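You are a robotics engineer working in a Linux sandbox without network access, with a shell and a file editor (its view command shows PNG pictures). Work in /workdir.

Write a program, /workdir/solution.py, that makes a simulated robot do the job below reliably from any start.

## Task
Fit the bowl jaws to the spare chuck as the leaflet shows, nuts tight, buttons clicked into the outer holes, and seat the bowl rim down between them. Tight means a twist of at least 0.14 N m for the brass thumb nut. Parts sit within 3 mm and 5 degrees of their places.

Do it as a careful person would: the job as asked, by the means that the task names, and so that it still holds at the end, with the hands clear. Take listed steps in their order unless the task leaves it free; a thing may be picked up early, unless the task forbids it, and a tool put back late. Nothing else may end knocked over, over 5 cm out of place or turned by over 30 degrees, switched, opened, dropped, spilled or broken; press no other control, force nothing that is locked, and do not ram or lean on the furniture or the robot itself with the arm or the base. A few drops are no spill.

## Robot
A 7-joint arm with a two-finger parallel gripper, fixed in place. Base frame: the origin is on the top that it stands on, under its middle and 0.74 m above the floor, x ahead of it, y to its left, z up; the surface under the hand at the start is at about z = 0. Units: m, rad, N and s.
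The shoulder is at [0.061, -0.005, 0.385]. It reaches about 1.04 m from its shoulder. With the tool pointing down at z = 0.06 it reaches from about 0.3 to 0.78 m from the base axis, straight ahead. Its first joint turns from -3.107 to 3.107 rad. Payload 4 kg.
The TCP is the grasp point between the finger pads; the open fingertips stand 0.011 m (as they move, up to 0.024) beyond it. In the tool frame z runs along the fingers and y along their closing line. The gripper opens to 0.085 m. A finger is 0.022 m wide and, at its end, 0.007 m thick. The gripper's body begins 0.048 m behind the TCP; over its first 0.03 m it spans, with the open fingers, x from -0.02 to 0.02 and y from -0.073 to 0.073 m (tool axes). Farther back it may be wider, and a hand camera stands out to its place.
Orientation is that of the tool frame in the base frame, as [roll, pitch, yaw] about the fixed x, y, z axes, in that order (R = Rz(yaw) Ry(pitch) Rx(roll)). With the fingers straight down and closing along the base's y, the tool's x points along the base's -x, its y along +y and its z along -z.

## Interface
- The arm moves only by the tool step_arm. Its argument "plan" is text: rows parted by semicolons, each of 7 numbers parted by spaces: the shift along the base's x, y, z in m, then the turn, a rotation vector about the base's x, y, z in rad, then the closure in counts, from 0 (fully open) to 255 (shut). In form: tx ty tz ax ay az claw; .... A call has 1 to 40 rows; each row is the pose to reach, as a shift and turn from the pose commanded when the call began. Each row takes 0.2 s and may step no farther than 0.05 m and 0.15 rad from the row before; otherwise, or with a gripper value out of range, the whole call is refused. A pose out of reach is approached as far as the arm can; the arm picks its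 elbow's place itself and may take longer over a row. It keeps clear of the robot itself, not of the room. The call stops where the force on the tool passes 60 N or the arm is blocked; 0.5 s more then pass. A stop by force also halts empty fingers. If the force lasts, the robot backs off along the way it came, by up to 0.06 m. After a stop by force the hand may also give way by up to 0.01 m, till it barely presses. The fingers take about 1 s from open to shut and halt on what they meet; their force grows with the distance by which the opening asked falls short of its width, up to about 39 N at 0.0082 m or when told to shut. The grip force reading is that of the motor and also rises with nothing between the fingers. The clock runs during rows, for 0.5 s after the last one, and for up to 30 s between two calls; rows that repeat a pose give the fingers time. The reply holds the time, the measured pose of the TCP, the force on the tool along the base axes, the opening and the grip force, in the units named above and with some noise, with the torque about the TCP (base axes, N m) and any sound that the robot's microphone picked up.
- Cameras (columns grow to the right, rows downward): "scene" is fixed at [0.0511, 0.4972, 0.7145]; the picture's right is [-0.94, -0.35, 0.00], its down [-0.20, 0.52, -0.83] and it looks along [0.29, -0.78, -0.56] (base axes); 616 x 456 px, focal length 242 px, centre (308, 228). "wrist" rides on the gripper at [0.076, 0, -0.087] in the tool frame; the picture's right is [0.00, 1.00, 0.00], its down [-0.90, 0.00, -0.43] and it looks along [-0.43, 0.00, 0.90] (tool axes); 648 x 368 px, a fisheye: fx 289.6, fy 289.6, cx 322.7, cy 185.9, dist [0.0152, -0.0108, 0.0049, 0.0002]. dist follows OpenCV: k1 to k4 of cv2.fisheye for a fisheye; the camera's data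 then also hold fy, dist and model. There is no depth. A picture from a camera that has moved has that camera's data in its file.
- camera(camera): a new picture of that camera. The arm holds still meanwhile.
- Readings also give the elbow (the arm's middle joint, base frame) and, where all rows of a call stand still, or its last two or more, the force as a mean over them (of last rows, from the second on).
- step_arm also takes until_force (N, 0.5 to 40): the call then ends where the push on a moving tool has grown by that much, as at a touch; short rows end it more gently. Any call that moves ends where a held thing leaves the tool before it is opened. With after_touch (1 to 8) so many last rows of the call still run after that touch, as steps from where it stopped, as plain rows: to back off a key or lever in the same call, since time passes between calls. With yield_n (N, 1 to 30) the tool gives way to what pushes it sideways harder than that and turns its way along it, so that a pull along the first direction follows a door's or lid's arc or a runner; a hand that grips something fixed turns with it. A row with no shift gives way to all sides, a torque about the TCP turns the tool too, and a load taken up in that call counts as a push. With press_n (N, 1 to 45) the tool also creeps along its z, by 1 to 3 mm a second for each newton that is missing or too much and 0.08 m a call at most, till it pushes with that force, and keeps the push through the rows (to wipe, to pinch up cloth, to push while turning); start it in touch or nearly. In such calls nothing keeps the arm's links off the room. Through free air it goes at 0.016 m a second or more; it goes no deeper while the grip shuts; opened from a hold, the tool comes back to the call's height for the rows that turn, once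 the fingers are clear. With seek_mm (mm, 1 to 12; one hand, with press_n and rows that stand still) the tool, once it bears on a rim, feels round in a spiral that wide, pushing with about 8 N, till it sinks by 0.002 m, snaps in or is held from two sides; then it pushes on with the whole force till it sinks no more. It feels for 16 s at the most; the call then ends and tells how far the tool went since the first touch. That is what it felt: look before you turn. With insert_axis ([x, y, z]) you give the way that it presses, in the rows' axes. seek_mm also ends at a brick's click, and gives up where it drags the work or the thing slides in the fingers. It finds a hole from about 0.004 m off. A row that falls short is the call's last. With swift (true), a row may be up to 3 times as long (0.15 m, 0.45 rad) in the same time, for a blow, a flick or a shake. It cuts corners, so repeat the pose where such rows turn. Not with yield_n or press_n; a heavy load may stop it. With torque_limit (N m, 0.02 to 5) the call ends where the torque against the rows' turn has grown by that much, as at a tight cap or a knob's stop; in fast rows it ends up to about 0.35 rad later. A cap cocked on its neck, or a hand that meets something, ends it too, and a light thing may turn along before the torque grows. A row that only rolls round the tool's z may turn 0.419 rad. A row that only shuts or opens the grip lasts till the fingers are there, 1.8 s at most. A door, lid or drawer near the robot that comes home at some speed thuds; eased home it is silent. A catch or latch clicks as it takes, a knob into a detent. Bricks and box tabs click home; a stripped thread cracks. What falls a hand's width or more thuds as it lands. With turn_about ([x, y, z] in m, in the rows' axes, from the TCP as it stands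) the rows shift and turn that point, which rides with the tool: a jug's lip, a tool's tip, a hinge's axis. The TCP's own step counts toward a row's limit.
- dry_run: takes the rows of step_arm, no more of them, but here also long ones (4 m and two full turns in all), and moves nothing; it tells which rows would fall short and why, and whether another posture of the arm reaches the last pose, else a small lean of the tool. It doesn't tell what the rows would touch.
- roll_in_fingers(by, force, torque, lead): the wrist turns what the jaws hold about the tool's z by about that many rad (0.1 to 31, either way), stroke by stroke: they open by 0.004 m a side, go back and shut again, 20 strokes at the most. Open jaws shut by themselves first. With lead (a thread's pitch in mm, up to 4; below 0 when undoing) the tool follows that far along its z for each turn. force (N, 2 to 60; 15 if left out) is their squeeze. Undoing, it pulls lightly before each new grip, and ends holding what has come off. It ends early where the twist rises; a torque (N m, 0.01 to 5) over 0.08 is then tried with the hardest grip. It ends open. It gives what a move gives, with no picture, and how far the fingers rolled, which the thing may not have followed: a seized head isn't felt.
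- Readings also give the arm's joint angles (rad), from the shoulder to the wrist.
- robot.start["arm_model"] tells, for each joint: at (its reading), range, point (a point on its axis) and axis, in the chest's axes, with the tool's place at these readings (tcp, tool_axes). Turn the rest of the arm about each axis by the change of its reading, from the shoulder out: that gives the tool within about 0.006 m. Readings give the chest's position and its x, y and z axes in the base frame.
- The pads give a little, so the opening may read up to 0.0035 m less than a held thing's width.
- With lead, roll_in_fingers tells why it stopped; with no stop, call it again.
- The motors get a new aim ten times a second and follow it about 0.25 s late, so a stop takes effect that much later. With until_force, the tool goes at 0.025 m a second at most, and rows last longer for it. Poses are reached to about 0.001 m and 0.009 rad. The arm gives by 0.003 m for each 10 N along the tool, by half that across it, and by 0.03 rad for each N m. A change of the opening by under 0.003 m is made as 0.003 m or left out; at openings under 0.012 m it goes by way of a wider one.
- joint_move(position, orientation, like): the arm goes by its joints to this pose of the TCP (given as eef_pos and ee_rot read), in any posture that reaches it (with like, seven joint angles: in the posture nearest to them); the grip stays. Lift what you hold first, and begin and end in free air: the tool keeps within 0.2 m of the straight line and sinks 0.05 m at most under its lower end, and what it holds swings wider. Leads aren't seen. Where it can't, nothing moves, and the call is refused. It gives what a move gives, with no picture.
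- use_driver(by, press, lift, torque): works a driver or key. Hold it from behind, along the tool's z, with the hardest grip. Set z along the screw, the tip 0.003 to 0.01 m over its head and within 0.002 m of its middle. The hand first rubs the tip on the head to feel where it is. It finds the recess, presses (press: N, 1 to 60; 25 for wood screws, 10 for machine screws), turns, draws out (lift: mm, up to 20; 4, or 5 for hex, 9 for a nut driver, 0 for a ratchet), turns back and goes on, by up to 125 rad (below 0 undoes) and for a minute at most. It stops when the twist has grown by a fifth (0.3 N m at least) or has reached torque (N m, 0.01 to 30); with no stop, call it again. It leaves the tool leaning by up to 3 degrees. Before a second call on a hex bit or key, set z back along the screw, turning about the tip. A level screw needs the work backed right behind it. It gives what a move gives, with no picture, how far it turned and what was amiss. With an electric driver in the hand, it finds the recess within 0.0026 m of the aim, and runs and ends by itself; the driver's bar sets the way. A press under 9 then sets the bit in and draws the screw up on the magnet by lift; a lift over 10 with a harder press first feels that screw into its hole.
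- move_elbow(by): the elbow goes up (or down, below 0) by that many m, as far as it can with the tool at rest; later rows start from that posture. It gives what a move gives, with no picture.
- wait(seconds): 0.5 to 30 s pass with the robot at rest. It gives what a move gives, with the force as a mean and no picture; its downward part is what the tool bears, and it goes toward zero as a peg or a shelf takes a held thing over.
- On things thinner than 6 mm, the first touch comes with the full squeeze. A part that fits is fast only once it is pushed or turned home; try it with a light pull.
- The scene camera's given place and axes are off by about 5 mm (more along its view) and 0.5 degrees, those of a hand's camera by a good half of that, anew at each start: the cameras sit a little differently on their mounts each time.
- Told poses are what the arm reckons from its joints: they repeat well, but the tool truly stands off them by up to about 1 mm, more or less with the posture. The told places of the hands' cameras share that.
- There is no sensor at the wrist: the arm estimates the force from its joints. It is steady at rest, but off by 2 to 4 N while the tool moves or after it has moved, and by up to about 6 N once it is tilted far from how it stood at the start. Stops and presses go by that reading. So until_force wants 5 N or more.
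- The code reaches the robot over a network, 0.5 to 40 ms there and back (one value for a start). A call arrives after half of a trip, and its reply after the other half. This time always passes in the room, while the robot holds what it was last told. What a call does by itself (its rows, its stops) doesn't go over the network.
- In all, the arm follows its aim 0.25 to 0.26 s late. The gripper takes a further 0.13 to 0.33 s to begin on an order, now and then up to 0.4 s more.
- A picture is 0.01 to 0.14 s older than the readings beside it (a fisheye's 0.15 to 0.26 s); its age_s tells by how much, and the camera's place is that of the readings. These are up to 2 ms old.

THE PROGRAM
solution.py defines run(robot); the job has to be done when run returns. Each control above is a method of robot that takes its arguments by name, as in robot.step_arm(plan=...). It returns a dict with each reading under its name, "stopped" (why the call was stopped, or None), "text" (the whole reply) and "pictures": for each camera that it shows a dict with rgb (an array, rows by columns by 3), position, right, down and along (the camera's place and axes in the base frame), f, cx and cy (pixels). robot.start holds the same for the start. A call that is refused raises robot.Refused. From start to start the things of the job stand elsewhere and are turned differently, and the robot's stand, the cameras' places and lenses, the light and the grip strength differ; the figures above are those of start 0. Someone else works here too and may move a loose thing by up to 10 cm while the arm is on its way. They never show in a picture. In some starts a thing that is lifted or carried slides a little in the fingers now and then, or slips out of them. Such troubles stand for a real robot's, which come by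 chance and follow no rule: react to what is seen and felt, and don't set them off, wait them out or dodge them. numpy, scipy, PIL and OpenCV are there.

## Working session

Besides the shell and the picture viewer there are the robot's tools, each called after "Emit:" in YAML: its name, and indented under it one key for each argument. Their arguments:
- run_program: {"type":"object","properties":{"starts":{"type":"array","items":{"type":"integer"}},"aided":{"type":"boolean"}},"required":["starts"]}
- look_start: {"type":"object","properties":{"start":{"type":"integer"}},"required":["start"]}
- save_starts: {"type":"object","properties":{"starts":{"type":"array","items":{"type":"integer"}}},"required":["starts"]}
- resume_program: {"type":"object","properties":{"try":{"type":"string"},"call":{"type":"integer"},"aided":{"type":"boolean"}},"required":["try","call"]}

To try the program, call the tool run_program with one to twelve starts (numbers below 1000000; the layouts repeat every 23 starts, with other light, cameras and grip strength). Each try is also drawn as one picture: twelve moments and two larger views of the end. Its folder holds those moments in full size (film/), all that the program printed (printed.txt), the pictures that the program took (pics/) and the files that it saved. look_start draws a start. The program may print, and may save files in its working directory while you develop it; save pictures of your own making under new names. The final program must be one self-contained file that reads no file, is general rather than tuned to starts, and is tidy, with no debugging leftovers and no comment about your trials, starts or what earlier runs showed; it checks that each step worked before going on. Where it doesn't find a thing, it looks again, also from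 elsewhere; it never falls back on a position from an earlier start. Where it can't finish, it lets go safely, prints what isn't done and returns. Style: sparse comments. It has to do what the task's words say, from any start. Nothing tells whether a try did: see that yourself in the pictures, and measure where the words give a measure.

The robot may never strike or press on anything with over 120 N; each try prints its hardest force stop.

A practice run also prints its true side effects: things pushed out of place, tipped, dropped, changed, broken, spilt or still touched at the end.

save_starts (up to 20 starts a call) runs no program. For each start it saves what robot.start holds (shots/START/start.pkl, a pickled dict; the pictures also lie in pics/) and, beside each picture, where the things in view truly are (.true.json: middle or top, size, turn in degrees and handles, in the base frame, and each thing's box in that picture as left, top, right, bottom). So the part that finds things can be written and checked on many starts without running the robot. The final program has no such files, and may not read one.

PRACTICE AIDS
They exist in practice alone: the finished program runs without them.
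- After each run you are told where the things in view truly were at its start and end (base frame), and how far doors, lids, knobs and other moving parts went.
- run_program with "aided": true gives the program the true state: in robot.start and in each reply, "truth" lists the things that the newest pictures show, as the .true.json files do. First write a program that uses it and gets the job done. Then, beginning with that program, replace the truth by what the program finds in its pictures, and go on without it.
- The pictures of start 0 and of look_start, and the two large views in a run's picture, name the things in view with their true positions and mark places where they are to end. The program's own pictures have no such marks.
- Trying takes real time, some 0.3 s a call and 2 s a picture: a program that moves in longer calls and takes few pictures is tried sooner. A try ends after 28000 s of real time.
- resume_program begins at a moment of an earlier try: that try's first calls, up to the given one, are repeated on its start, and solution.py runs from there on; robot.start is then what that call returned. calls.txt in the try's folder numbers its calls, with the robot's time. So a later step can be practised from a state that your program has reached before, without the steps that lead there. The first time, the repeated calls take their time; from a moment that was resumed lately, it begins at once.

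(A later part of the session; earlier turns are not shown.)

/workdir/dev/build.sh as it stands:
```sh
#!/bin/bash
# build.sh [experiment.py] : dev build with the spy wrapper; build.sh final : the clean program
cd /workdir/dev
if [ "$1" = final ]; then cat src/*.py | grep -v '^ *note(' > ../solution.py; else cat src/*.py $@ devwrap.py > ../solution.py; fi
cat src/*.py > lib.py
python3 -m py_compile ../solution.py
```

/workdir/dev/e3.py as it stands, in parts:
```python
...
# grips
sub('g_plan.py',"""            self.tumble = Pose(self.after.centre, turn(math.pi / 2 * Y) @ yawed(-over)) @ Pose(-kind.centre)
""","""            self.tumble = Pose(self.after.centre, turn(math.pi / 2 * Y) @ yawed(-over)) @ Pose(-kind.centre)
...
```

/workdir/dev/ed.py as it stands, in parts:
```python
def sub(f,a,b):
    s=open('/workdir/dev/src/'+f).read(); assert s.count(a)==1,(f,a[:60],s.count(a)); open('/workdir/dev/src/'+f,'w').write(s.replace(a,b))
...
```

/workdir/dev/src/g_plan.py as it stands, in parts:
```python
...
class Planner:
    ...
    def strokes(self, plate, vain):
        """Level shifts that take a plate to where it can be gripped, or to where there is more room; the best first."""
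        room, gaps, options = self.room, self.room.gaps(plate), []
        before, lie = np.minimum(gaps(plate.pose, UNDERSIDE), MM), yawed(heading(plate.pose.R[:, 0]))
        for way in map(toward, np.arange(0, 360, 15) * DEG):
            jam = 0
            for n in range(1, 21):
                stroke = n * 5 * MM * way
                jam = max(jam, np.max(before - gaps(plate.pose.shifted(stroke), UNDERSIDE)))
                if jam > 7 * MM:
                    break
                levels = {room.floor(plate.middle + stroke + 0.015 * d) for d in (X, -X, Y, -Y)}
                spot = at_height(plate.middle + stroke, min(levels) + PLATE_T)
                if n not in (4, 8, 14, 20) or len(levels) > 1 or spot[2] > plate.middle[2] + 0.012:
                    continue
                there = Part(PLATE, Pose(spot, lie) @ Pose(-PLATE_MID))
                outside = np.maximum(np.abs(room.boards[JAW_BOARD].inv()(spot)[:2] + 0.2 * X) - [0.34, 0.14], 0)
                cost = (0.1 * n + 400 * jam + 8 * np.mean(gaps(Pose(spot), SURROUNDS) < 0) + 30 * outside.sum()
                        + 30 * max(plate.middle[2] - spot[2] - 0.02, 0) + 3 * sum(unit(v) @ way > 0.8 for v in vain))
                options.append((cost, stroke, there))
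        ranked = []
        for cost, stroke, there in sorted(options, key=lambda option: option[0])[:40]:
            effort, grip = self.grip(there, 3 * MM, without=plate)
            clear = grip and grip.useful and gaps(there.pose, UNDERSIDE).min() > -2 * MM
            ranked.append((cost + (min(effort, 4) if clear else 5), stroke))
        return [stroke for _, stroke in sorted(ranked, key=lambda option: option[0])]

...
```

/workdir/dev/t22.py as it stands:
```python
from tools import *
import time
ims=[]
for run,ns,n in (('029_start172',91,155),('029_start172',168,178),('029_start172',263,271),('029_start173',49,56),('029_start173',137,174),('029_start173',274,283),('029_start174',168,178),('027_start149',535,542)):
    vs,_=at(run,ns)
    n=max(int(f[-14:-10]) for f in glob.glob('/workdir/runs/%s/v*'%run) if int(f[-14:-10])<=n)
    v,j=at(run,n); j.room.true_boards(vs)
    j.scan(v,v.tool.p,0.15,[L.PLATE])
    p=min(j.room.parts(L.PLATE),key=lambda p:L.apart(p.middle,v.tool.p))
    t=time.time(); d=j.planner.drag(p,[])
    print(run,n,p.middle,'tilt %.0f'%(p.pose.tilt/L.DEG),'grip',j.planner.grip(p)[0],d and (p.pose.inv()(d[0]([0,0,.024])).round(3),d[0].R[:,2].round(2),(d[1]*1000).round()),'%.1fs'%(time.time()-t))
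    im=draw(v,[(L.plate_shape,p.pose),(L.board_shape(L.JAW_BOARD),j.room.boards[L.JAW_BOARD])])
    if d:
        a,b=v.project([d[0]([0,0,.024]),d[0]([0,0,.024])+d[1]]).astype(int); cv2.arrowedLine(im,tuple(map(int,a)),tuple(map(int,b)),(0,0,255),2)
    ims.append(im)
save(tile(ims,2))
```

```bash
cd /workdir/dev; cat src/i_job.py; cat devwrap.py
```

```text
# Heading, lean, height, and offsets back and aside of the views by which the camera is trued.
CALIBRATION_VIEWS = ((0, 0.3, 0.34, 0.03, 0), (0, 0, 0.22, 0.03, 0), (-1.8, 0, 0.155, 0.04, 0),
                     (-0.7, 0, 0.15, 0.03, 0.06), (0.7, 0, 0.15, 0.04, -0.06), (1.8, 0, 0.155, 0.03, 0))


class Job(Hand):
    """The steps of the leaflet."""

    offers = overturned = 0

    def find_work(self):
        """Finds the chuck, trues the camera on it, and maps the bench."""
        arm, room, planner = self.arm, self.room, self.planner
        chuck = find_chuck(self.look())
        self.move(planner.spanned(Pose(at_height(arm.aim.p, 0.35), arm.aim.R)), step=0.03)
        ahead = arm.kin.azimuth(arm.pose.p)
        for side, lean in ((1.6, 0), (0, 0), (-1.6, 0), (0, 0.45), (1.6, 0.45), (-1.6, 0.45)):
            if chuck is None:
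                self.travel(planner.spanned(Pose(arm.aim.p, hand_axes(ahead + side, lean))))
                chuck = find_chuck(self.look())
        if chuck is None:
            raise Setback('the chuck is not to be seen')
        ahead, views = arm.kin.azimuth(chuck.p), []
        for side, lean, height, back, aside in CALIBRATION_VIEWS:
            place = at_height(chuck.p, height) + yawed(ahead + side) @ [-back, aside, 0]
            self.travel(planner.spanned(Pose(place, hand_axes(ahead + side, lean))))
            views.append(self.look())
            if len(views) < 3:
                chuck = find_chuck(views[-1]) or chuck
        fit = Fit(views[1:], chuck_shape, chuck, [0.01, 0.01, 0, 0, 0, 0.1], (10, 8, 6, 4, 2.5, 1.5, 1.5),
                  mount=arm.mount)
        note('cal', fit.match, fit.pose.p)
        if fit.match < 0.7:
            raise Setback('the chuck is not seen clearly')
        arm.mount, room.chuck = fit.mount, fit.pose
        views[0].eye = views[0].tool @ arm.mount
        self.find_boards(views)
        return True

    def find_boards(self, views):
        room = self.room
        patches = wooden_patches(views, room.chuck.p, 0.38, BUTTON_BOARD, 3)
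        if not patches:
            raise Setback('the boards are not to be seen')
        leaflet = find_leaflet(views, room.chuck, heading(patches[0].p - room.chuck.p))
        room.leaflet = leaflet.pose if leaflet and leaflet.holds(0.35, 60) else None
        room.rebuild()
        for patch in patches:
            view = self.view_of(patch.p, 0.36) if len(room.boards) < 2 else None
            board = view and fit_board([view], patch.p, room.chuck)
            if board:
                room.boards.setdefault(*board)
                room.rebuild()
                self.scan(view, patch.p, 0.25)
        if len(room.boards) < 2:
            raise Setback('a board is not to be seen')
        board = room.boards[JAW_BOARD]
        if room.missing(PLATE) or room.missing(NUT):
            self.search((PLATE, NUT), board.p)
        front = np.sign(sum(board.inv()(nut.middle)[1] for nut in room.parts(NUT)))
        room.pegs = [(x, 0.1 * front, BOARD_Z) for x in (-0.09, -0.03, 0.03, 0.09)]
        room.rebuild()
        note('found', [len(room.parts(k)) for k in KINDS], room.leaflet is not None)

    def assembly_shape(self, eye):
        """The edges of the chuck and of the plates on it, in the chuck's frame."""
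        plates = [self.room.chuck.inv() @ part.pose for part in self.room.parts(PLATE, True)]
        bare = [k for k in range(4) if all(abs(wrap(heading(p.R[:, 0]) - k * math.pi / 2)) > 0.5 for p in plates)]
        return np.vstack([placed(deck_shape, p, eye) for p in plates] + ([chuck_shape(eye, bare)] if bare else []))

    def sight(self, view, *others):
        """Corrects the chuck's place, and that of all on it, by a view from close by. Gives the correction."""
        room = self.room
        view = copy.copy(view)
        view.clear = view.clear.copy()
        if self.held is not None:
            view.blank((view.tool @ self.held)(self.kind.hull))
        for part in room.fitted + list(others):
            if part.kind.upright is not PLATE:
                view.blank(part.pose(part.kind.hull[part.kind.hull[:, 2] > -part.kind.height - MM]))
        fit = Fit([view], self.assembly_shape, room.chuck, [0.002, 0.002, 0, 0, 0, 0], (4, 2.5, 1.5, 1.5))
        note('sight %.2f %d' % (fit.match, fit.count), (fit.pose.p - room.chuck.p)[:2] * 1000)
        if not fit.holds(0.5, 40):
            return Pose((0, 0, 0))
        change = fit.pose @ room.chuck.inv()
        room.chuck, room.fitted = fit.pose, [Part(part.kind, change @ part.pose) for part in room.fitted]
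        room.rebuild()
        return change

    def offer(self, seat, hover):
        """Brings the held part exactly over a seat, and gives the seat as it is then seen."""
        self.travel((seat @ self.held.inv()).shifted((hover + 0.022) * Z))
        for _ in range(4):
            view = self.look()
            self.feel(view)
            seat = self.sight(view) @ seat
            goal = (seat @ self.held.inv()).shifted(hover * Z)
            note('offer', (goal.p - view.tool.p) * 1000)
            self.move(goal, exact=True)
            if norm(goal.p - view.tool.p) < 1.5 * MM:
                break
        return seat

    def above(self, seat):
        """How far the held part stands above its seat."""
        return ((self.arm.pose @ self.held)(self.kind.middle) - seat(self.kind.middle))[2]

    def lower(self, seat, within, step):
        """Lowers the held part onto its seat; where it stands higher than it should, feels round for the hole."""
        arm = self.arm
        self.touch(-(self.above(seat) + 0.002) * Z, step)
        note('lower', self.above(seat) * 1000, arm.force)
        before = arm.pose
        if self.above(seat) > within:
            arm.send([arm.aim] * 3, press_n=9, seek_mm=3, insert_axis=[0, 0, -1])
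            self.check_grip()
            note('seek', self.above(seat) * 1000, (arm.pose.p - before.p) * 1000, turn_of(arm.pose.R @ before.R.T) / DEG)
        astray = apart(arm.pose.p, before.p) > 3.5 * MM or norm(turn_of(arm.pose.R @ before.R.T)) > 2 * DEG
        if astray or self.above(seat) > within:
            raise Setback('the %s does not go onto its seat' % self.kind.name)

    def inspect(self, kind, seat):
        """Looks at a round part in its seat. Gives the seat, and the part's height over it and its tilt."""
        foot = kind.height * Z
        shape = functools.partial(placed, kind.shape, Pose(foot))
        side, tilt = {NUT: (0.0001, 0), BUTTON: (0.0001, 0.1), BOWL: (0.002, 0.03)}[kind]
        for distance in (None, 0.18, 0.24):
            view = self.view_of(seat.p, distance + kind.radius) if distance else self.look()
            if view is None:
                continue
            seat = self.sight(view, Part(kind, seat)) @ seat
            fits = [Fit([view], shape, Pose(seat.p - foot + h * Z), [side, side, 0.004, tilt, tilt, 0])
                    for h in (0, 0.003, 0.006)]
            fit = max(fits, key=lambda f: f.match)
            note('inspect', kind.name, '%.2f %d' % (fit.match, fit.count), (fit.pose(foot) - seat.p) * 1000, fit.pose.tilt / DEG)
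            if fit.holds(0.4, 40):
                return seat, fit.pose(foot)[2] - seat.p[2], fit.pose.tilt
        raise Setback('the %s is not on its seat' % kind.name)

    def fit_plate(self, seat):
        seat = self.offer(seat, 0.027)
        self.lower(seat, 2 * MM, 0.002)
        self.release()
        view = self.look()
        seat = self.sight(view) @ seat
        flat, free = (Fit([view], plate_shape, seat, loose) for loose in (LEVEL, FREE))
        note('confirm %.2f %.2f %d' % (flat.match, free.match, flat.count), (flat.pose(PLATE_MID) - seat(PLATE_MID)) * 1000, free.pose.tilt / DEG)
        if flat.match < max(0.45, free.match - 0.15) or norm(flat.pose(PLATE_MID) - seat(PLATE_MID)) > 2.5 * MM:
            self.room.loose.append(Part(PLATE, free.pose))
            raise Setback('a jaw plate is not flat on its slide')
        return Fit([view], deck_shape, seat, [0.0006, 0.0006, 0, 0, 0, 0.02], (2, 1.5)).pose

    def survey_nut(self, seat):
        """Looks at a nut on its stud from straight above. Gives its seat and its height over it."""
        self.travel(Pose(seat.p + (tip_length(2 * NUT_R) + 0.017) * Z, hand_axes(self.arm.kin.azimuth(seat.p))))
        return self.inspect(NUT, seat)[:2]

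    def straddle(self, top):
        """Puts the open fingers round a nut's head."""
        place = Pose(top + (tip_length(2 * NUT_R) - 0.008) * Z, hand_axes(self.arm.kin.azimuth(top)))
        if apart(self.arm.pose.p, place.p) > 3 * MM:
            self.travel(place.shifted(0.025 * Z))
        self.move(place, step=0.005, exact=True)
        return place

    def fit_nut(self, seat):
        arm, tight = self.arm, False
        seat = self.offer(seat, 0.017)
        self.lower(seat, 8.5 * MM, 0.0012)
        self.release(0.02)
        for _ in range(8):
            seat, height = self.survey_nut(seat)
            if height > 9.5 * MM:
                raise Setback('a thumb nut is not on its stud')
            if tight and height < 1.5 * MM:
                return seat
            place = self.straddle(seat.p)
            tight = arm.screw(31, 0.17)
            note('roll', tight)
            if tight:
                self.move(Pose(place.p, arm.pose.R), exact=True)
                arm.screw(2, 0.3)
                note('roll', arm.stopped)
            self.rise(0.025 * Z, 0.008)
        raise Failed('a thumb nut does not come tight')

    def undo_nut(self, seat):
        """Unscrews a nut, and ends holding it."""
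        arm, grip = self.arm, GRIPS[NUT][0]
        arm.grip(grip.opening)
        for _ in range(6):
            seat, height = self.survey_nut(seat)
            place = self.straddle(seat.p + height * Z)
            arm.screw(-31, 0.6)
            note('undo', height * 1000, arm.gap, arm.stopped)
            off = arm.gap < grip.width + 2.5 * MM
            if off:
                arm.claw = 255
                self.room.fitted = [part for part in self.room.fitted if norm(part.middle - seat.p) > 5 * MM]
                self.kind, self.grip, self.held = NUT, grip, place.inv() @ seat.shifted(height * Z)
            self.rise(0.025 * Z, 0.004)
            if off:
                return
        raise Failed('a thumb nut does not come off')

    def press(self, rest, force, floor):
        """Pushes straight down till a click, a force or a height, and eases off."""
        arm, clicks, since_click = self.arm, self.arm.clicks, 0
        for _ in range(40):
            load = arm.force - rest
            since_click += arm.clicks > clicks
            if since_click > 2 or load[2] > force or arm.pose.p[2] < floor:
                break
            arm.shift(0.15 * MM * load * [1, 1, 0] - 1.5 * MM * Z, rest=2)
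            self.check_grip()
        note('pushed', (arm.pose.p[2] - floor) * 1000, since_click, load)
        arm.move(Pose(arm.pose.p, arm.aim.R), step=0.004)

    def fit_button(self, seat):
        arm = self.arm
        seat = self.offer(seat, 0.014)
        rest, R, arm.clicks = arm.force, hand_axes(heading(arm.pose.R[:, 0])), 0
        self.lower(seat, 8.6 * MM, 0.001)
        self.press(rest, 30, arm.pose.p[2] - self.above(seat) - 2.5 * MM)
        self.release(0.02)
        for attempt in range(4):
            seat, height, tilt = self.inspect(BUTTON, seat)
            if arm.clicks and height < 1.5 * MM and tilt < (2.5 + attempt) * DEG:
                self.room.unproven = [p for p in self.room.unproven if apart(p, seat.p) > 0.04]
                return seat
            if attempt and not arm.clicks and height < 1.5 * MM:
                self.condemn(seat)
            over = Pose(seat.p + tip_length(0) * Z, R)
            self.travel(over.shifted((height + 0.01) * Z))
            arm.grip(0)
            self.move(over.shifted((height + 0.004) * Z), exact=True)
            rest = arm.force
            self.touch(-0.008 * Z, 0.001)
            self.press(rest, 25 if arm.clicks else 50, over.p[2] - 3 * MM)
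            self.move(over.shifted(0.012 * Z), step=0.005)
            arm.grip(0.03)
        raise Setback('a button does not go home')

    def condemn(self, seat):
        """Notes that a button sits loose in this seat, so that the plate must be upside down."""
        room = self.room
        self.overturned += 1
        if self.overturned > 4:
            raise Failed('the buttons do not click into a jaw plate')
        room.loose.append(Part(BUTTON, seat))
        room.fitted = [Part(OVERTURNED, part.pose) if part.kind is PLATE and apart(part.middle, seat.p) < 0.04 else part
                       for part in room.fitted]
        raise Setback('a jaw plate is upside down')

    def fit_bowl(self, seat):
        seat = self.offer(seat, 0.024)
        self.lower(seat, 2.5 * MM, 0.0015)
        self.release(0.05)
        seat, height, tilt = self.inspect(BOWL, seat)
        if height > 3 * MM or tilt > 3 * DEG:
            raise Setback('the bowl is not seated')
        return seat

    def account(self, kind, home):
        """Looks for the parts of a kind that have gone astray."""
        room, places = self.room, []
        if self.last_seen is not None:
            places.append(self.last_seen)
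        if not room.parts(kind):
            places += [room.boards[home].p, room.chuck.p]
        for place in places:
            if room.missing(kind):
                self.search([kind], place)
        self.last_seen = None
        if not room.parts(kind):
            raise Setback('a %s is not to be found' % kind.name)

    def free(self, plate):
        """Takes a step toward clearing a fitted plate of all that is on it, and tells whether it is now free."""
        room = self.room
        nuts = [nut for nut in room.parts(NUT, True) if apart(nut.middle, plate.middle) < 0.02]
        if self.held is not None:
            self.park()
        elif any(apart(button.middle, plate.middle) < 0.04 for button in room.parts(BUTTON)):
            self.pick(BUTTON)
        elif nuts:
            self.undo_nut(nuts[0].pose)
        else:
            room.fitted.remove(plate)
            room.loose.append(plate)
            self.undropped = []
        return plate in room.loose

    def advance(self):
        """Brings the next part nearer to its seat, and tells whether it is now fitted."""
        room = self.room
        wrong = [part for part in room.fitted if part.kind is OVERTURNED]
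        if wrong:
            return self.free(wrong[0])
        kind, home, fit = next(step for step in (
            (PLATE, JAW_BOARD, self.fit_plate), (NUT, JAW_BOARD, self.fit_nut), (BUTTON, BUTTON_BOARD, self.fit_button),
            (BOWL, BUTTON_BOARD, self.fit_bowl)) if room.unfitted(step[0]))
        if self.held is None:
            self.account(kind, home)
            self.pick(kind)
            self.offers = 0
        if self.held is None:
            return False
        self.offers += 1
        seat = self.grip.square and self.offers < 3 and self.planner.seating(kind, self.grip, self.held)
        if seat:
            part = Part(kind, fit(seat))
            room.fitted.append(part)
            if kind is PLATE and self.undropped is not None and not near_any(self.source, self.undropped, 0.01):
                room.unproven.append(part.middle)
            self.tried, self.last_seen = [], None
        elif self.offers < 5:
            self.park()
        else:
            self.let_go()
        return bool(seat)

    def persist(self, tries, step):
        """Repeats a step till it tells that it is done, and gets clear after each setback."""
        trouble = 'a part could not be brought to its seat'
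        for _ in range(tries):
            try:
                if step():
                    return
            except Setback as why:
                trouble = str(why)
                print('Trying again: %s.' % trouble)
                self.arm.pause()
                if self.held is None:
                    self.let_go()
                else:
                    self.arm.move(self.planner.spanned(self.arm.aim.shifted(0.03 * Z)), step=0.005)
        raise Failed(trouble)

    def do(self):
        self.persist(3, self.find_work)
        while any(map(self.room.unfitted, KINDS)):
            self.persist(24, self.advance)

    def withdraw(self):
        """Leaves the hand empty and clear of the work."""
        if self.held is not None:
            with contextlib.suppress(Setback):
                self.park()
        self.let_go()
        self.arm.move(self.planner.raised(self.arm.aim, 0.28))


def run(robot):
    job = Job(robot)
    try:
        job.do()
        print('The jaws are fitted and the bowl is seated.')
    except (Failed, robot.Refused) as why:
        left = [(job.room.unfitted(kind), kind.name) for kind in KINDS]
        print('Stopped: %s. Not fitted: %s.' % (why, ', '.join('%d x %s' % item for item in left if item[0])))
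    job.withdraw()


import pickle as _pickle
_run = run
QUIET = False


class _Spy:
    def __init__(self, robot):
        self._r, self.start, self.Refused, self._n, self._k = robot, robot.start, robot.Refused, 0, 0
        self._last = robot.start
        self._log = open('log.txt', 'w')
        _pickle.dump({k: v for k, v in robot.start.items() if k != 'pictures'}, open('start.pkl', 'wb'))

    def __getattr__(self, name):
        def call(**kw):
            self._k += 1
            o = getattr(self._r, name)(**kw)
            short = {k: v for k, v in kw.items() if k != 'plan'}
            if 'plan' in kw:
                rows = kw['plan'].split(';')
                short['rows'] = (len(rows), rows[-1])
            if name == 'camera':
                pic = o['pictures'][kw['camera']]
                _pickle.dump(dict(pic=pic, state={k: v for k, v in self._last.items() if k not in ('pictures', 'truth')}, truth=o.get('truth'),
                                  mount=(_ARM[0].mount.p, _ARM[0].mount.R) if _ARM else None, world=_world()), open('v%04d_%s.pkl' % (self._k, kw['camera']), 'wb'))
                self.truth = o.get('truth')
                self._log.write('%d camera %s\n' % (self._k, kw['camera']))
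            else:
                if 'eef_pos' in o:
                    self._last = o
                text = ' | '.join(l for l in o['text'].split('\n') if not l.startswith(('chest', 'elbow', 'joints allow', 'truth')))
                self._log.write('%d %s %s\n     -> %s\n' % (self._k, name, short, text))
            self._log.flush()
            return o
        return call


def _name(k):
    return k.name + "'" * k.upright.lies.index(k)


def _world():
    if not _JOB:
        return None
    j = _JOB[0]; r = j.room; P = lambda p: None if p is None else (p.p, p.R)
    return dict(chuck=P(r.chuck), leaflet=P(r.leaflet), boards={k: P(v) for k, v in r.boards.items()}, pegs=r.pegs,
                loose=[(_name(p.kind), P(p.pose)) for p in r.loose], fitted=[(p.kind.name, P(p.pose)) for p in r.fitted],
                held=P(j.held), kind=j.kind and _name(j.kind), grip=j.grip and GRIPS[j.kind].index(j.grip))


_JOB = []
_jinit = Hand.__init__


def _jinit2(self, robot):
    _jinit(self, robot)
    _JOB[:] = [self]


Hand.__init__ = _jinit2
_ARM = []
_init = Arm.__init__


def _init2(self, robot):
    _init(self, robot)
    _ARM[:] = [self]


Arm.__init__ = _init2


def run(robot):
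    import builtins
    spy = _Spy(robot)
    _print = builtins.print

    def both(*a, **k):
        if not (QUIET and str(a[0]).startswith('Trying')):
            _print('[%d]' % spy._k, *a, **k)
        _print('##', *a, file=spy._log)
    globals()['print'] = both

    def note(*a):
        _print('##', *[round(float(x), 4) if isinstance(x, (float, np.floating)) else x.round(4) if isinstance(x, np.ndarray) else x for x in a], file=spy._log)
    globals()['note'] = note
    np.set_printoptions(precision=4, suppress=True, linewidth=200)
    _run(spy)
```

```bash
cd /workdir/dev; cat src/d_shapes.py src/e_find.py
```

```text
CIRCLE = ring(0, 1, 48, 0)[:, :3]
HOLES = np.array([STUD_R * Y, PIN_R * Y] + [r * toward(math.pi / 2 + s * math.pi / 8)
                                            for r in (INNER_R, OUTER_R) for s in (-1, 1)])
PLATE_CORNERS = np.array([[-0.0533, 0.0552, 0], [-0.0163, PLATE_IN, 0], [0.0163, PLATE_IN, 0], [0.0533, 0.0552, 0]])
PLATE_EDGE = np.vstack([stroke(a, b, n, 0) for a, b, n in zip(PLATE_CORNERS, PLATE_CORNERS[1:], (24, 16, 24))]
                       + [ring(0, PLATE_OUT, 50, 0, (48 * DEG, 132 * DEG))])
PLATE_HOLES = np.vstack([ring(hole, HOLE_R, 20, LIGHTER) for hole in HOLES])
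SLIDE_CORNERS = np.array([[-0.011, 0.018, SLIDE_Z], [0.011, 0.018, SLIDE_Z], [0.011, 0.058, SLIDE_Z],
                          [-0.011, 0.058, SLIDE_Z]])
SLIDE_EDGES = [np.vstack([stroke(c[i], c[(i + 1) % 4], (12, 24)[i % 2], LIGHTER) for i in range(4)])
               for c in (SLIDE_CORNERS @ yawed(k * math.pi / 2).T for k in range(4))]
BOWL_PROFILE = np.array([(BOWL_R, -BOWL_H), (BOWL_R, -0.050), (0.0542, -0.042), (0.0511, -0.033), (0.0449, -0.024),
                         (0.0365, -0.016), (FOOT_R, -FOOT_H)])
# The leaflet's origin is the middle of its lower edge; y points to its back.
SHEET = np.array([[-0.21, 0, 0.006], [0.21, 0, 0.006], [0.21, 0.149, 0.265], [-0.21, 0.149, 0.265]])


def polygon(corners, n, polarity):
    return np.vstack([stroke(a, b, n, polarity) for a, b in zip(corners, np.roll(corners, -1, 0))])


def rectangle(half, z):
    return np.array([[-1, -1, 0], [1, -1, 0], [1, 1, 0], [-1, 1, 0]]) * [*half, 0] + z * Z


def board_shape(half):
    edges = polygon(rectangle(half, BOARD_Z), 30, DARKER)
    return lambda eye: edges


def leaflet_shape(eye):
    return np.vstack([stroke(SHEET[i], SHEET[(i + 1) % 4], 30, DARKER) for i in (3, 0, 1)])


def plate_shape(eye):
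    return np.vstack([PLATE_HOLES, PLATE_EDGE[~facing(PLATE_EDGE, eye)]])


def deck_shape(eye):
    """What stays to be seen of a plate on the chuck."""
    return np.vstack([PLATE_HOLES[40:], PLATE_EDGE[64:][~facing(PLATE_EDGE[64:], eye)]])


def chuck_shape(eye, slides=range(4)):
    parts = [outline(SLIDE_EDGES[k], eye, SLIDE_Z - FACE_Z) for k in slides]
    return np.vstack([ring(FACE_Z * Z, 0.0119, 40, LIGHTER)] + parts)


def turned_outline(profile, eye, n):
    """The silhouette of a convex turned body with these (radius, height) rings."""
    points = np.vstack([r * CIRCLE + z * Z for r, z in profile])
    ahead = unit(points.mean(0) - eye)
    u = unit(cross(ahead, X + 0.3 * Y))
    flat = (points - eye) @ np.c_[u, cross(ahead, u)] / ((points - eye) @ ahead)[:, None]
    hull = cv2.convexHull(flat.astype(np.float32), returnPoints=False)[:, 0]
    hull = np.r_[hull, hull[0]]
    run = np.r_[0, np.cumsum(np.linalg.norm(np.diff(flat[hull], axis=0), axis=1))]
    at = np.arange(n) / n * run[-1]
    places = np.stack([np.interp(at, run, points[hull, k]) for k in range(3)], 1)
    along = unit(np.roll(places, -1, 0) - np.roll(places, 1, 0))
    outward = unit(cross(along, places - eye))
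    outward *= np.sign(np.sum(outward * (places - points.mean(0)), 1))[:, None]
    return np.c_[places, outward, along, np.zeros(n)]


def knob_shape(head, stub, bore, eye):
    """The edges of a turned head with a stub under it, from any side."""
    radius, face = head[0] if eye[2] > 0 else head[-1]
    rim = ring(face * Z, radius, 26, 0)
    rows = [turned_outline(head, eye, 60), rim[facing(rim, eye)]]
    if bore and abs(unit(eye)[2]) > 0.3:
        rows.append(ring((0 if eye[2] > 0 else stub[1]) * Z, bore, 20, 0))
    if unit(eye)[2] < 0.35:
        radius, under = head[-1]
        edge = turned_outline([(stub[0], under), stub], eye, 30)
        ray = eye - edge[:, :3]
        crossing = edge[:, :3] + ray * np.maximum((under - edge[:, 2:3]) / ray[:, 2:], 0)
        rows.append(edge[(ray[:, 2] < 0) | (np.linalg.norm(crossing[:, :2], axis=1) > radius)])
    return np.vstack(rows)


def bowl_shape(eye):
    return np.vstack([ring(0, FOOT_R, 40, 0), turned_outline(BOWL_PROFILE, eye, 90)])


def turned_hull(profile, n=8):
    return np.vstack([ring(z * Z, r / math.cos(math.pi / n), n, 0)[:, :3] for r, z in profile])


def round_holds(radius):
    return [(np.zeros(3), a * DEG, 2 * radius) for a in range(0, 360, 15)]


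class Kind:
    """A kind of part as it lies in one way. Its origin is in its top, `heights` above the surface.

    `holds` are the (middle, heading, width) of the ways to pinch it, `depths` how far down the fingers may go."""

    def __init__(self, name, count, shape, hull, heights, holds, depths, play):
        self.name, self.count, self.shape, self.hull, self.heights = name, count, shape, hull, heights
        self.holds, self.depths, self.play = holds, np.array(depths) * MM, play
        self.middle, self.height = holds[0][0], heights[0]
        self.centre = self.middle - self.height / 2 * Z
        self.radius = max(apart(p, self.middle) for p in hull)
        self.upright, self.lies, self.headings, self.tumbles = self, [self], [0], []

    def topple(self, height, centre, holds, tumbles):
        """Adds the lie that is a quarter turn farther from upright.

        `tumbles` are the (heading, extent) of the sides over which it can be turned back."""
        pose = Pose(-centre * Z, turn(-len(self.lies) * math.pi / 2 * Y)) @ Pose(-self.centre)
        lie = Kind(self.name, self.count, functools.partial(placed, self.shape, pose), pose(self.hull), [height],
                   holds, [height / MM - 1.5, height / MM - 3.5], self.play)
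        lie.upright, lie.centre, lie.tumbles = self, -centre * Z, tumbles
        lie.headings = np.arange(0, 360, 20 if len(self.lies) == 1 else 360) * DEG
        self.lies.append(lie)


def knob(name, count, head, stub, bore, heights, width, depths):
    """A nut or a button: upright, on its side, and upside down."""
    radius, length, middle = width / 2, -stub[1], -head[-1][1] / 2
    hull = turned_hull([(radius, 0), head[-1], stub])
    kind = Kind(name, count, functools.partial(knob_shape, head, stub, bore), hull, heights, round_holds(radius),
                depths, 0.0115)
    kind.centre = -middle * Z
    holds = [(np.zeros(3), a, width) for a in (0, math.pi)]
    holds += [((length / 2 - middle) * X, a, length) for a in (-math.pi / 2, math.pi / 2)]
    kind.topple(width, radius, holds, [(0, length - middle - 2 * MM)])
    kind.topple(length, length - middle, kind.holds, [(a, radius + 2 * MM) for _, a, _ in kind.holds])
    return kind


PLATE_RIM = np.vstack([PLATE_CORNERS, PLATE_EDGE[[12, 52, 68, 78, 89, 99, 109], :3], PLATE_MID])
PLATE = Kind('jaw plate', 4, plate_shape, np.vstack([PLATE_RIM, PLATE_RIM - PLATE_T * Z]), [PLATE_T],
             [(PLATE_MID, a, PLATE_OUT - PLATE_IN) for a in (0, math.pi)], (8.5, 7, 5.5, 4.5), 0.010)
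NUT = knob('thumb nut', 4, [(NUT_R, 0), (NUT_R, -HEAD_H)], (BOSS_R, -NUT_H), BORE_R, [NUT_H], 0.0208, (11, 9, 6))
BUTTON = knob('button', 8, [(CROWN_R, 0), (BUTTON_R, -CROWN_H), (BUTTON_R, -BUTTON_H)], (STEM_R, -BUTTON_H - STEM_H), 0,
              [BUTTON_H, BUTTON_H + STEM_H], 2 * BUTTON_R, (12.5, 10))
BOWL = Kind('bowl', 1, bowl_shape, turned_hull([*BOWL_PROFILE[::2], (FOOT_R, 0)], 12), [BOWL_H],
            round_holds(FOOT_R), (9, 7), 0.016)
BOWL.centre = -0.04 * Z
KINDS = (PLATE, NUT, BUTTON, BOWL)
# A plate looks the same upside down, but buttons do not click into it.
OVERTURNED = copy.copy(PLATE)
PLATE.lies.append(OVERTURNED)


class Part:
    def __init__(self, kind, pose):
        self.kind, self.pose = kind, pose
        self.middle, self.centre = pose(kind.middle), pose(kind.centre)
        self.solid = solid(pose(kind.hull))


def solid(points):
    """The planes that bound these points."""
    return np.unique(ConvexHull(points).equations.round(6), axis=0)


SLIDING = [0.005, 0.005, 0, 0, 0, 0]
LEVEL = [0.008, 0.008, 0, 0, 0, 0.15]
FREE = [0.008, 0.008, 0.008, 0.15, 0.15, 0.15]


def below(view):
    """The middle of what a view shows of the table."""
    return view.on_level(view.centre - [0, 30], 0.0)


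def find_chuck(view):
    """The bare chuck, by its cross of dark slides."""
    def regions(x, y):
        r, across = np.hypot(x, y), np.minimum(np.abs(x), np.abs(y))
        return ((across < 0.01) & (r > 0.019) & (r < 0.056)) | (r < 0.01), (across > 0.014) & (r < 0.043)

    plan = Plan([view], below(view), 0.55, 2.5 * MM, SLIDE_Z)
    for guess in plan.search(-plan.shade, regions, 0.06, np.arange(0, 90, 7.5) * DEG, 0.3, 0.6, 5):
        fit = Fit([view], chuck_shape, guess.shifted(-SLIDE_Z * Z), [0.008] * 3 + [0, 0, 0.15], (4, 3, 2, 1.5, 1.5))
        if fit.holds(0.65, 180) and abs(fit.pose.p[2]) < 0.025:
            ray = unit(fit.pose(SLIDE_Z * Z) - view.eye.p)
            return Pose(fit.pose.p - ray * fit.pose.p[2] / ray[2], fit.pose.R)
    return None


def wooden_patches(views, centre, reach, half, most):
    def regions(x, y):
        out = np.maximum(np.abs(x) - half[0], np.abs(y) - half[1])
        return (out > -0.025) & (out < -0.004), (out > 0.004) & (out < 0.025)

    plan = Plan(views, centre, reach + 0.21, 5 * MM, BOARD_Z)
    wood = np.clip(plan.yellow - np.median(plan.yellow[plan.seen]), -0.1, 0.35)
    guesses = plan.search(wood, regions, 0.21, np.arange(0, 180, 4) * DEG, 0.1, 0.3, 6, 0.4)
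    return [Pose(at_height(guess.p, 0), guess.R) for guess in guesses if apart(guess.p, centre) < reach][:most]


def fit_board(views, near, chuck):
    """The size and pose of the board near this place; its x points away from the chuck."""
    found = []
    for half in (JAW_BOARD, BUTTON_BOARD):
        for guess in wooden_patches(views, near, 0.12, half, 1):
            R = max((guess.R @ yawed(k * math.pi / 2) for k in range(4)), key=lambda R: R[:, 0] @ (guess.p - chuck.p))
            fit = Fit(views, board_shape(half), Pose(guess.p, R), LEVEL, (10, 7, 5, 3, 2, 1.5))
            found.append((fit.match, half, fit.pose))
    match, half, pose = max(found, key=lambda f: f[0], default=(0, None, None))
    return (half, pose) if match > 0.45 else None


def find_leaflet(views, chuck, row):
    """The leaflet, by its white lower edge; `row` is the heading of the line of boards."""
    def regions(x, y):
        within = (np.abs(x) < 0.205) & (y > 0.003) & (y < 0.016)
        return within, (np.abs(x) < 0.24) & (y > -0.016) & (y < 0.016) & ((y < -0.003) | (np.abs(x) > 0.215))

    plan = Plan(views, chuck.p, 0.55, 4 * MM, 0)
    angles = [row + side + d * DEG for side in (0, math.pi) for d in range(-20, 21, 2)]
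    guesses = plan.search(plan.shade - 1.5 * plan.yellow, regions, 0.25, angles, 0.3, 0.4, 4, 0.4)
    fits = [Fit(views, leaflet_shape, guess, [0.02, 0.01, 0, 0, 0, 0.1], (14, 10, 6, 3, 2, 1.5))
            for guess in guesses if guess.inv()(chuck.p)[1] < 0]
    return max(fits, key=lambda f: f.match * f.count, default=None)


def dark_spots(view, centre, half, z):
    plan = Plan([view], centre, half, 0.8 * MM, z)
    shade = np.where(plan.seen, plan.shade, -6).astype(np.float32)
    shade = cv2.GaussianBlur(shade, (0, 0), 1.0)
    depth = cv2.morphologyEx(shade, cv2.MORPH_BLACKHAT, cv2.getStructuringElement(cv2.MORPH_ELLIPSE, (17, 17)))
    depth = np.minimum(depth, 1.5)
    score = cv2.GaussianBlur(depth, (0, 0), 2.5) - cv2.GaussianBlur(depth, (0, 0), 5)
    return np.array([plan.places[c] for c in plan.peaks(score * plan.seen, 0.07, 3 * MM, 250)]).reshape(-1, 3)


def hole_patterns(spots):
    """Sets of spots that lie as a plate's holes do, in any oblique view. The best come first."""
    xy, found = spots[:, :2], []
    weights = np.c_[HOLES[:, :2], np.ones(6)] @ np.linalg.inv(np.c_[HOLES[[0, 4, 5], :2], np.ones(3)])
    unskew = np.linalg.inv(HOLES[4:, :2] - HOLES[0, :2])
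    for i, stud in enumerate(xy):
        near = np.nonzero(np.linalg.norm(xy - stud, axis=1) < 0.056)[0]
        if len(near) < 5:
            continue
        pairs = np.array([p for p in itertools.permutations(near, 2) if i not in p])
        trios = np.concatenate([np.tile(stud, (len(pairs), 1, 1)), xy[pairs]], 1)
        skew = unskew @ (trios[:, 1:] - stud)
        scale = np.linalg.svd(skew, compute_uv=False)
        sane = (np.linalg.det(skew) > 0) & (scale[:, 1] > 0.4) & (scale[:, 0] > 0.75) & (scale[:, 0] < 1.5)
        gaps = np.linalg.norm((weights @ trios[sane])[:, :, None] - xy[near], axis=3)
        for gap in gaps:
            hit = gap.min(1) < 2.6 * MM
            if hit.sum() >= 5:
                found.append((np.minimum(gap.min(1), 4 * MM).sum(), near[gap.argmin(1)], hit))
    return [(index, hit) for _, index, hit in sorted(found, key=lambda f: f[0])]


def plate_poses(view, places, hit):
    """The poses of a plate whose holes are seen toward these places."""
    rays = unit(places[hit] - view.eye.p)
    ahead = unit(rays.mean(0))
    frame = Pose(view.eye.p, np.array([unit(cross(Y, ahead)), cross(ahead, unit(cross(Y, ahead))), ahead]).T)
    local = rays @ frame.R
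    _, turns, shifts, _ = cv2.solvePnPGeneric(HOLES[hit], local[:, :2] / local[:, 2:], np.eye(3), None,
                                              flags=cv2.SOLVEPNP_IPPE)
    return [frame @ Pose(t.ravel(), turn(r)) for r, t in zip(turns, shifts) if np.all(np.isfinite(r))]


def laid_flat(view, plate, z):
    middle = view.on_level(view.project(plate(PLATE_MID)), z)
    tips = view.on_level(view.project(plate(PLATE_CORNERS[[0, 3]])), z)
    R = yawed(heading(tips[1] - tips[0]))
    return Pose(middle - R @ PLATE_MID, R)


def find_plates(view, centre, half, z=BOARD_Z + PLATE_T):
    """Fits of the plates that this view shows, flat or leaning."""
    spots = dark_spots(view, centre, half, z)
    fits, used = [], set()
    for index, hit in hole_patterns(spots)[:40]:
        if used & set(index[hit]):
            continue
        poses = plate_poses(view, spots[index], hit)
        tries = [Fit([view], plate_shape, p, [0.01, 0.01, 0.01, 0.2, 0.2, 0.2], (3, 3, 2, 1.5, 1.5))
                 for p in poses if p.R[2, 2] > 0.5 and -0.02 < p(PLATE_MID)[2] < z + 0.05]
        fit = max(tries, key=lambda f: f.match, default=None)
        if fit and fit.holds(0.7, 130):
            fits.append(fit)
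            used |= set(index[hit])
    return fits


def blobs(plan, image, radius, floor):
    """The middles of the places where a disc of this radius stands out in the image, and by how much."""
    n = int((radius + 0.012) / plan.cell)
    r = np.hypot(*np.meshgrid(np.arange(-n, n + 1), np.arange(-n, n + 1))) * plan.cell
    inside, seen = plan.mean(image, r < 0.9 * radius)
    around, _ = plan.mean(image, (r > radius + 0.005) & (r < radius + 0.012))
    score, found = (inside - around) * (seen > 0.7), []
    for cell in plan.peaks(score, floor, radius, 14):
        weight = np.clip(3 * (image - around[cell]) / score[cell] - 1.2, 0, 1) * plan.seen + 1e-6
        place = plan.places[cell]
        for _ in range(3):
            window = np.linalg.norm(plan.places - place, axis=2) < radius + 0.006
            place = np.average(plan.places[window], 0, weight[window])
        found.append((place, score[cell]))
    return found


def fit_round(views, kind, pose):
    return Fit(views, kind.shape, pose, SLIDING if len(kind.headings) == 1 else [0.005, 0.005, 0, 0, 0, 0.3])


def identify(views, room, lies, place):
    """The lie that best explains what the last view shows toward a place: its part and fit."""
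    view, kind, best = views[-1], lies[0], (-1, None, None)
    away = unit(at_height(place - view.eye.p, 0))
    for lie in lies:
        for height, level in itertools.product(lie.heights, (DECK_Z, BOARD_Z, 0.0)):
            top = view.on_level(view.project(place), level + height + lie.centre[2]) - lie.centre
            if best[0] > 0.93 or all(room.floor(top + 3 * MM * d) != level for d in (X, -X, Y, -Y)):
                continue
            for angle, shift in itertools.product(lie.headings, [0] if len(lie.headings) > 1 else [0, -2 * MM, 2 * MM]):
                fit = fit_round(views, lie, Pose(top + shift * away, yawed(angle)))
                score = fit.match - 0.03 * (lie is not kind or height > kind.height) - 0.5 * (fit.count < 45)
                if score > best[0]:
                    best = (score, Part(lie, fit.pose), fit)
    return best[1:]


def find_parts(view, room, kind, centre, half):
    """The parts of one kind that this view shows near a place."""
    parts = []
    if kind is PLATE:
        poses = [fit.pose for fit in find_plates(view, centre, half)]
        for known in room.parts(PLATE):
            same = [pose for pose in poses if apart(pose(PLATE_MID), known.middle) < 0.01]
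            poses = [pose for pose in poses if pose not in same]
            if not same and apart(known.middle, centre) < half:
                fit = Fit([view], plate_shape, known.pose, FREE, (3, 2, 1.5, 1.5))
                same = [fit.pose] * fit.holds(0.75, 130)
            parts += [Part(known.kind, room.rested(view, pose)) for pose in same[:1]]
        new = [Part(PLATE, room.rested(view, pose)) for pose in poses]
        return new + [part for part in parts if all(norm(part.middle - other.middle) > 0.01 for other in new)]
    for part in room.parts(kind):
        fit = fit_round([view], part.kind, part.pose)
        if apart(part.middle, centre) < half and fit.holds(0.75, 45):
            parts.append(Part(part.kind, fit.pose))
    cell, level = 3 * MM if kind is BOWL else 1.2 * MM, BOARD_Z + kind.height + kind.centre[2]
    plan, radius = Plan([view], centre, half + kind.radius, cell, level), 0.95 * kind.radius
    if kind is NUT:
        spots = blobs(plan, np.maximum(plan.yellow - np.abs(plan.red), 0), radius, 0.12)
        spots += [(place, 0) for place, _ in blobs(plan, plan.shade, radius, 0.3)[:4]]
    else:
        spots = blobs(plan, plan.red, radius, 0.7 if kind is BUTTON else 0.45)
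    others = room.parts(kind, True) + (room.parts(NUT) + room.parts(NUT, True) if kind is BUTTON else [])
    for place, score in spots:
        ray = unit(place - view.eye.p)
        if all(norm(cross(ray, p.centre - view.eye.p)) > 1.1 * kind.radius for p in parts + others):
            part, fit = identify([view], room, kind.lies if score > 0.4 else [kind], place)
            if part and fit.holds(0.78 - 0.35 * min(score, 0.95), 45):
                parts.append(part)
    return parts
```

```bash
cd /workdir/dev; cat ed.py | head -30; python3 - <<'E'
from ed import *
sub('g_plan.py',"[:2] + 0.2 * X) - [0.34, 0.14], 0)","[:2] + [0.2, 0]) - [0.34, 0.14], 0)")
E
./build.sh; time python3 t22.py
```

```text
def sub(f,a,b):
    s=open('/workdir/dev/src/'+f).read(); assert s.count(a)==1,(f,a[:60],s.count(a)); open('/workdir/dev/src/'+f,'w').write(s.replace(a,b))
def between(f,a,b,new):
    """replaces from the start of a up to the start of b (b None: the end)"""
    s=open('/workdir/dev/src/'+f).read(); assert s.count(a)==1,(f,a,s.count(a)); i=s.index(a); j=len(s) if b is None else s.index(b,i+1)
    open('/workdir/dev/src/'+f,'w').write(s[:i]+new+s[j:])
board 1.00 1.00 26 [-0.347  0.106]
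board 0.92 0.92 75 [0.528 0.383]
029_start172 155 [ 0.5967 -0.1195  0.0201] tilt 21 grip inf (array([0.002, 0.061, 0.007]), array([-0.13,  0.22, -0.97]), array([50., 87.,  0.])) 3.3s
board 1.00 1.00 13 [ 0.047 -0.046]
board 1.00 1.00 80 [ 0.44  -0.233]
029_start172 177 [ 0.5962 -0.1074  0.01  ] tilt 0 grip inf (array([0.   , 0.052, 0.   ]), array([ 0.,  0., -1.]), array([50., 87.,  0.])) 3.2s
board 0.95 0.97 75 [-1.518  0.15 ]
board 0.55 1.00 84 [ 5.196 -5.534]
029_start172 271 [ 0.6059 -0.1092  0.01  ] tilt 0 grip inf (array([-0.   ,  0.052,  0.   ]), array([ 0.,  0., -1.]), array([50., 87.,  0.])) 2.8s
board 0.00 1.00 7 [-0.746  1.071]
board 0.94 0.93 71 [0.54  1.131]
029_start173 56 [ 0.5478 -0.1555  0.0262] tilt 4 grip inf (array([0.002, 0.049, 0.   ]), array([ 0.,  0., -1.]), array([-97., -26.,   0.])) 2.9s
board 0.00 0.00 0 [0. 0.]
board 1.00 1.00 84 [-0.176  0.319]
029_start173 174 [ 0.5342 -0.1472  0.0202] tilt 21 grip inf (array([0.002, 0.06 , 0.001]), array([ 0.  ,  0.26, -0.97]), array([-97., -26.,   0.])) 1.3s
board 1.00 1.00 19 [-0.486  1.023]
board 1.00 1.00 62 [0.979 0.228]
029_start173 283 [ 0.5378 -0.1437  0.0217] tilt 24 grip inf (array([0.001, 0.062, 0.002]), array([ 0.  ,  0.26, -0.97]), array([-97., -26.,   0.])) 1.3s
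board 1.00 1.00 107 [0.298 0.482]
board 1.00 1.00 63 [ 0.001 -0.191]
029_start174 177 [ 0.5979 -0.0321  0.01  ] tilt 0 grip inf (array([0.   , 0.052, 0.   ]), array([ 0.,  0., -1.]), array([-10.,  39.,   0.])) 2.5s
board 0.66 0.97 35 [-2.273  1.967]
board 0.12 1.00 51 [3.272 2.226]
027_start149 542 [ 0.6116 -0.393   0.01  ] tilt 0 grip inf (array([0.   , 0.052, 0.   ]), array([ 0.,  0., -1.]), array([ -0., -40.,   0.])) 1.9s
real	0m22.690s
user	0m22.716s
sys	0m0.124s
```

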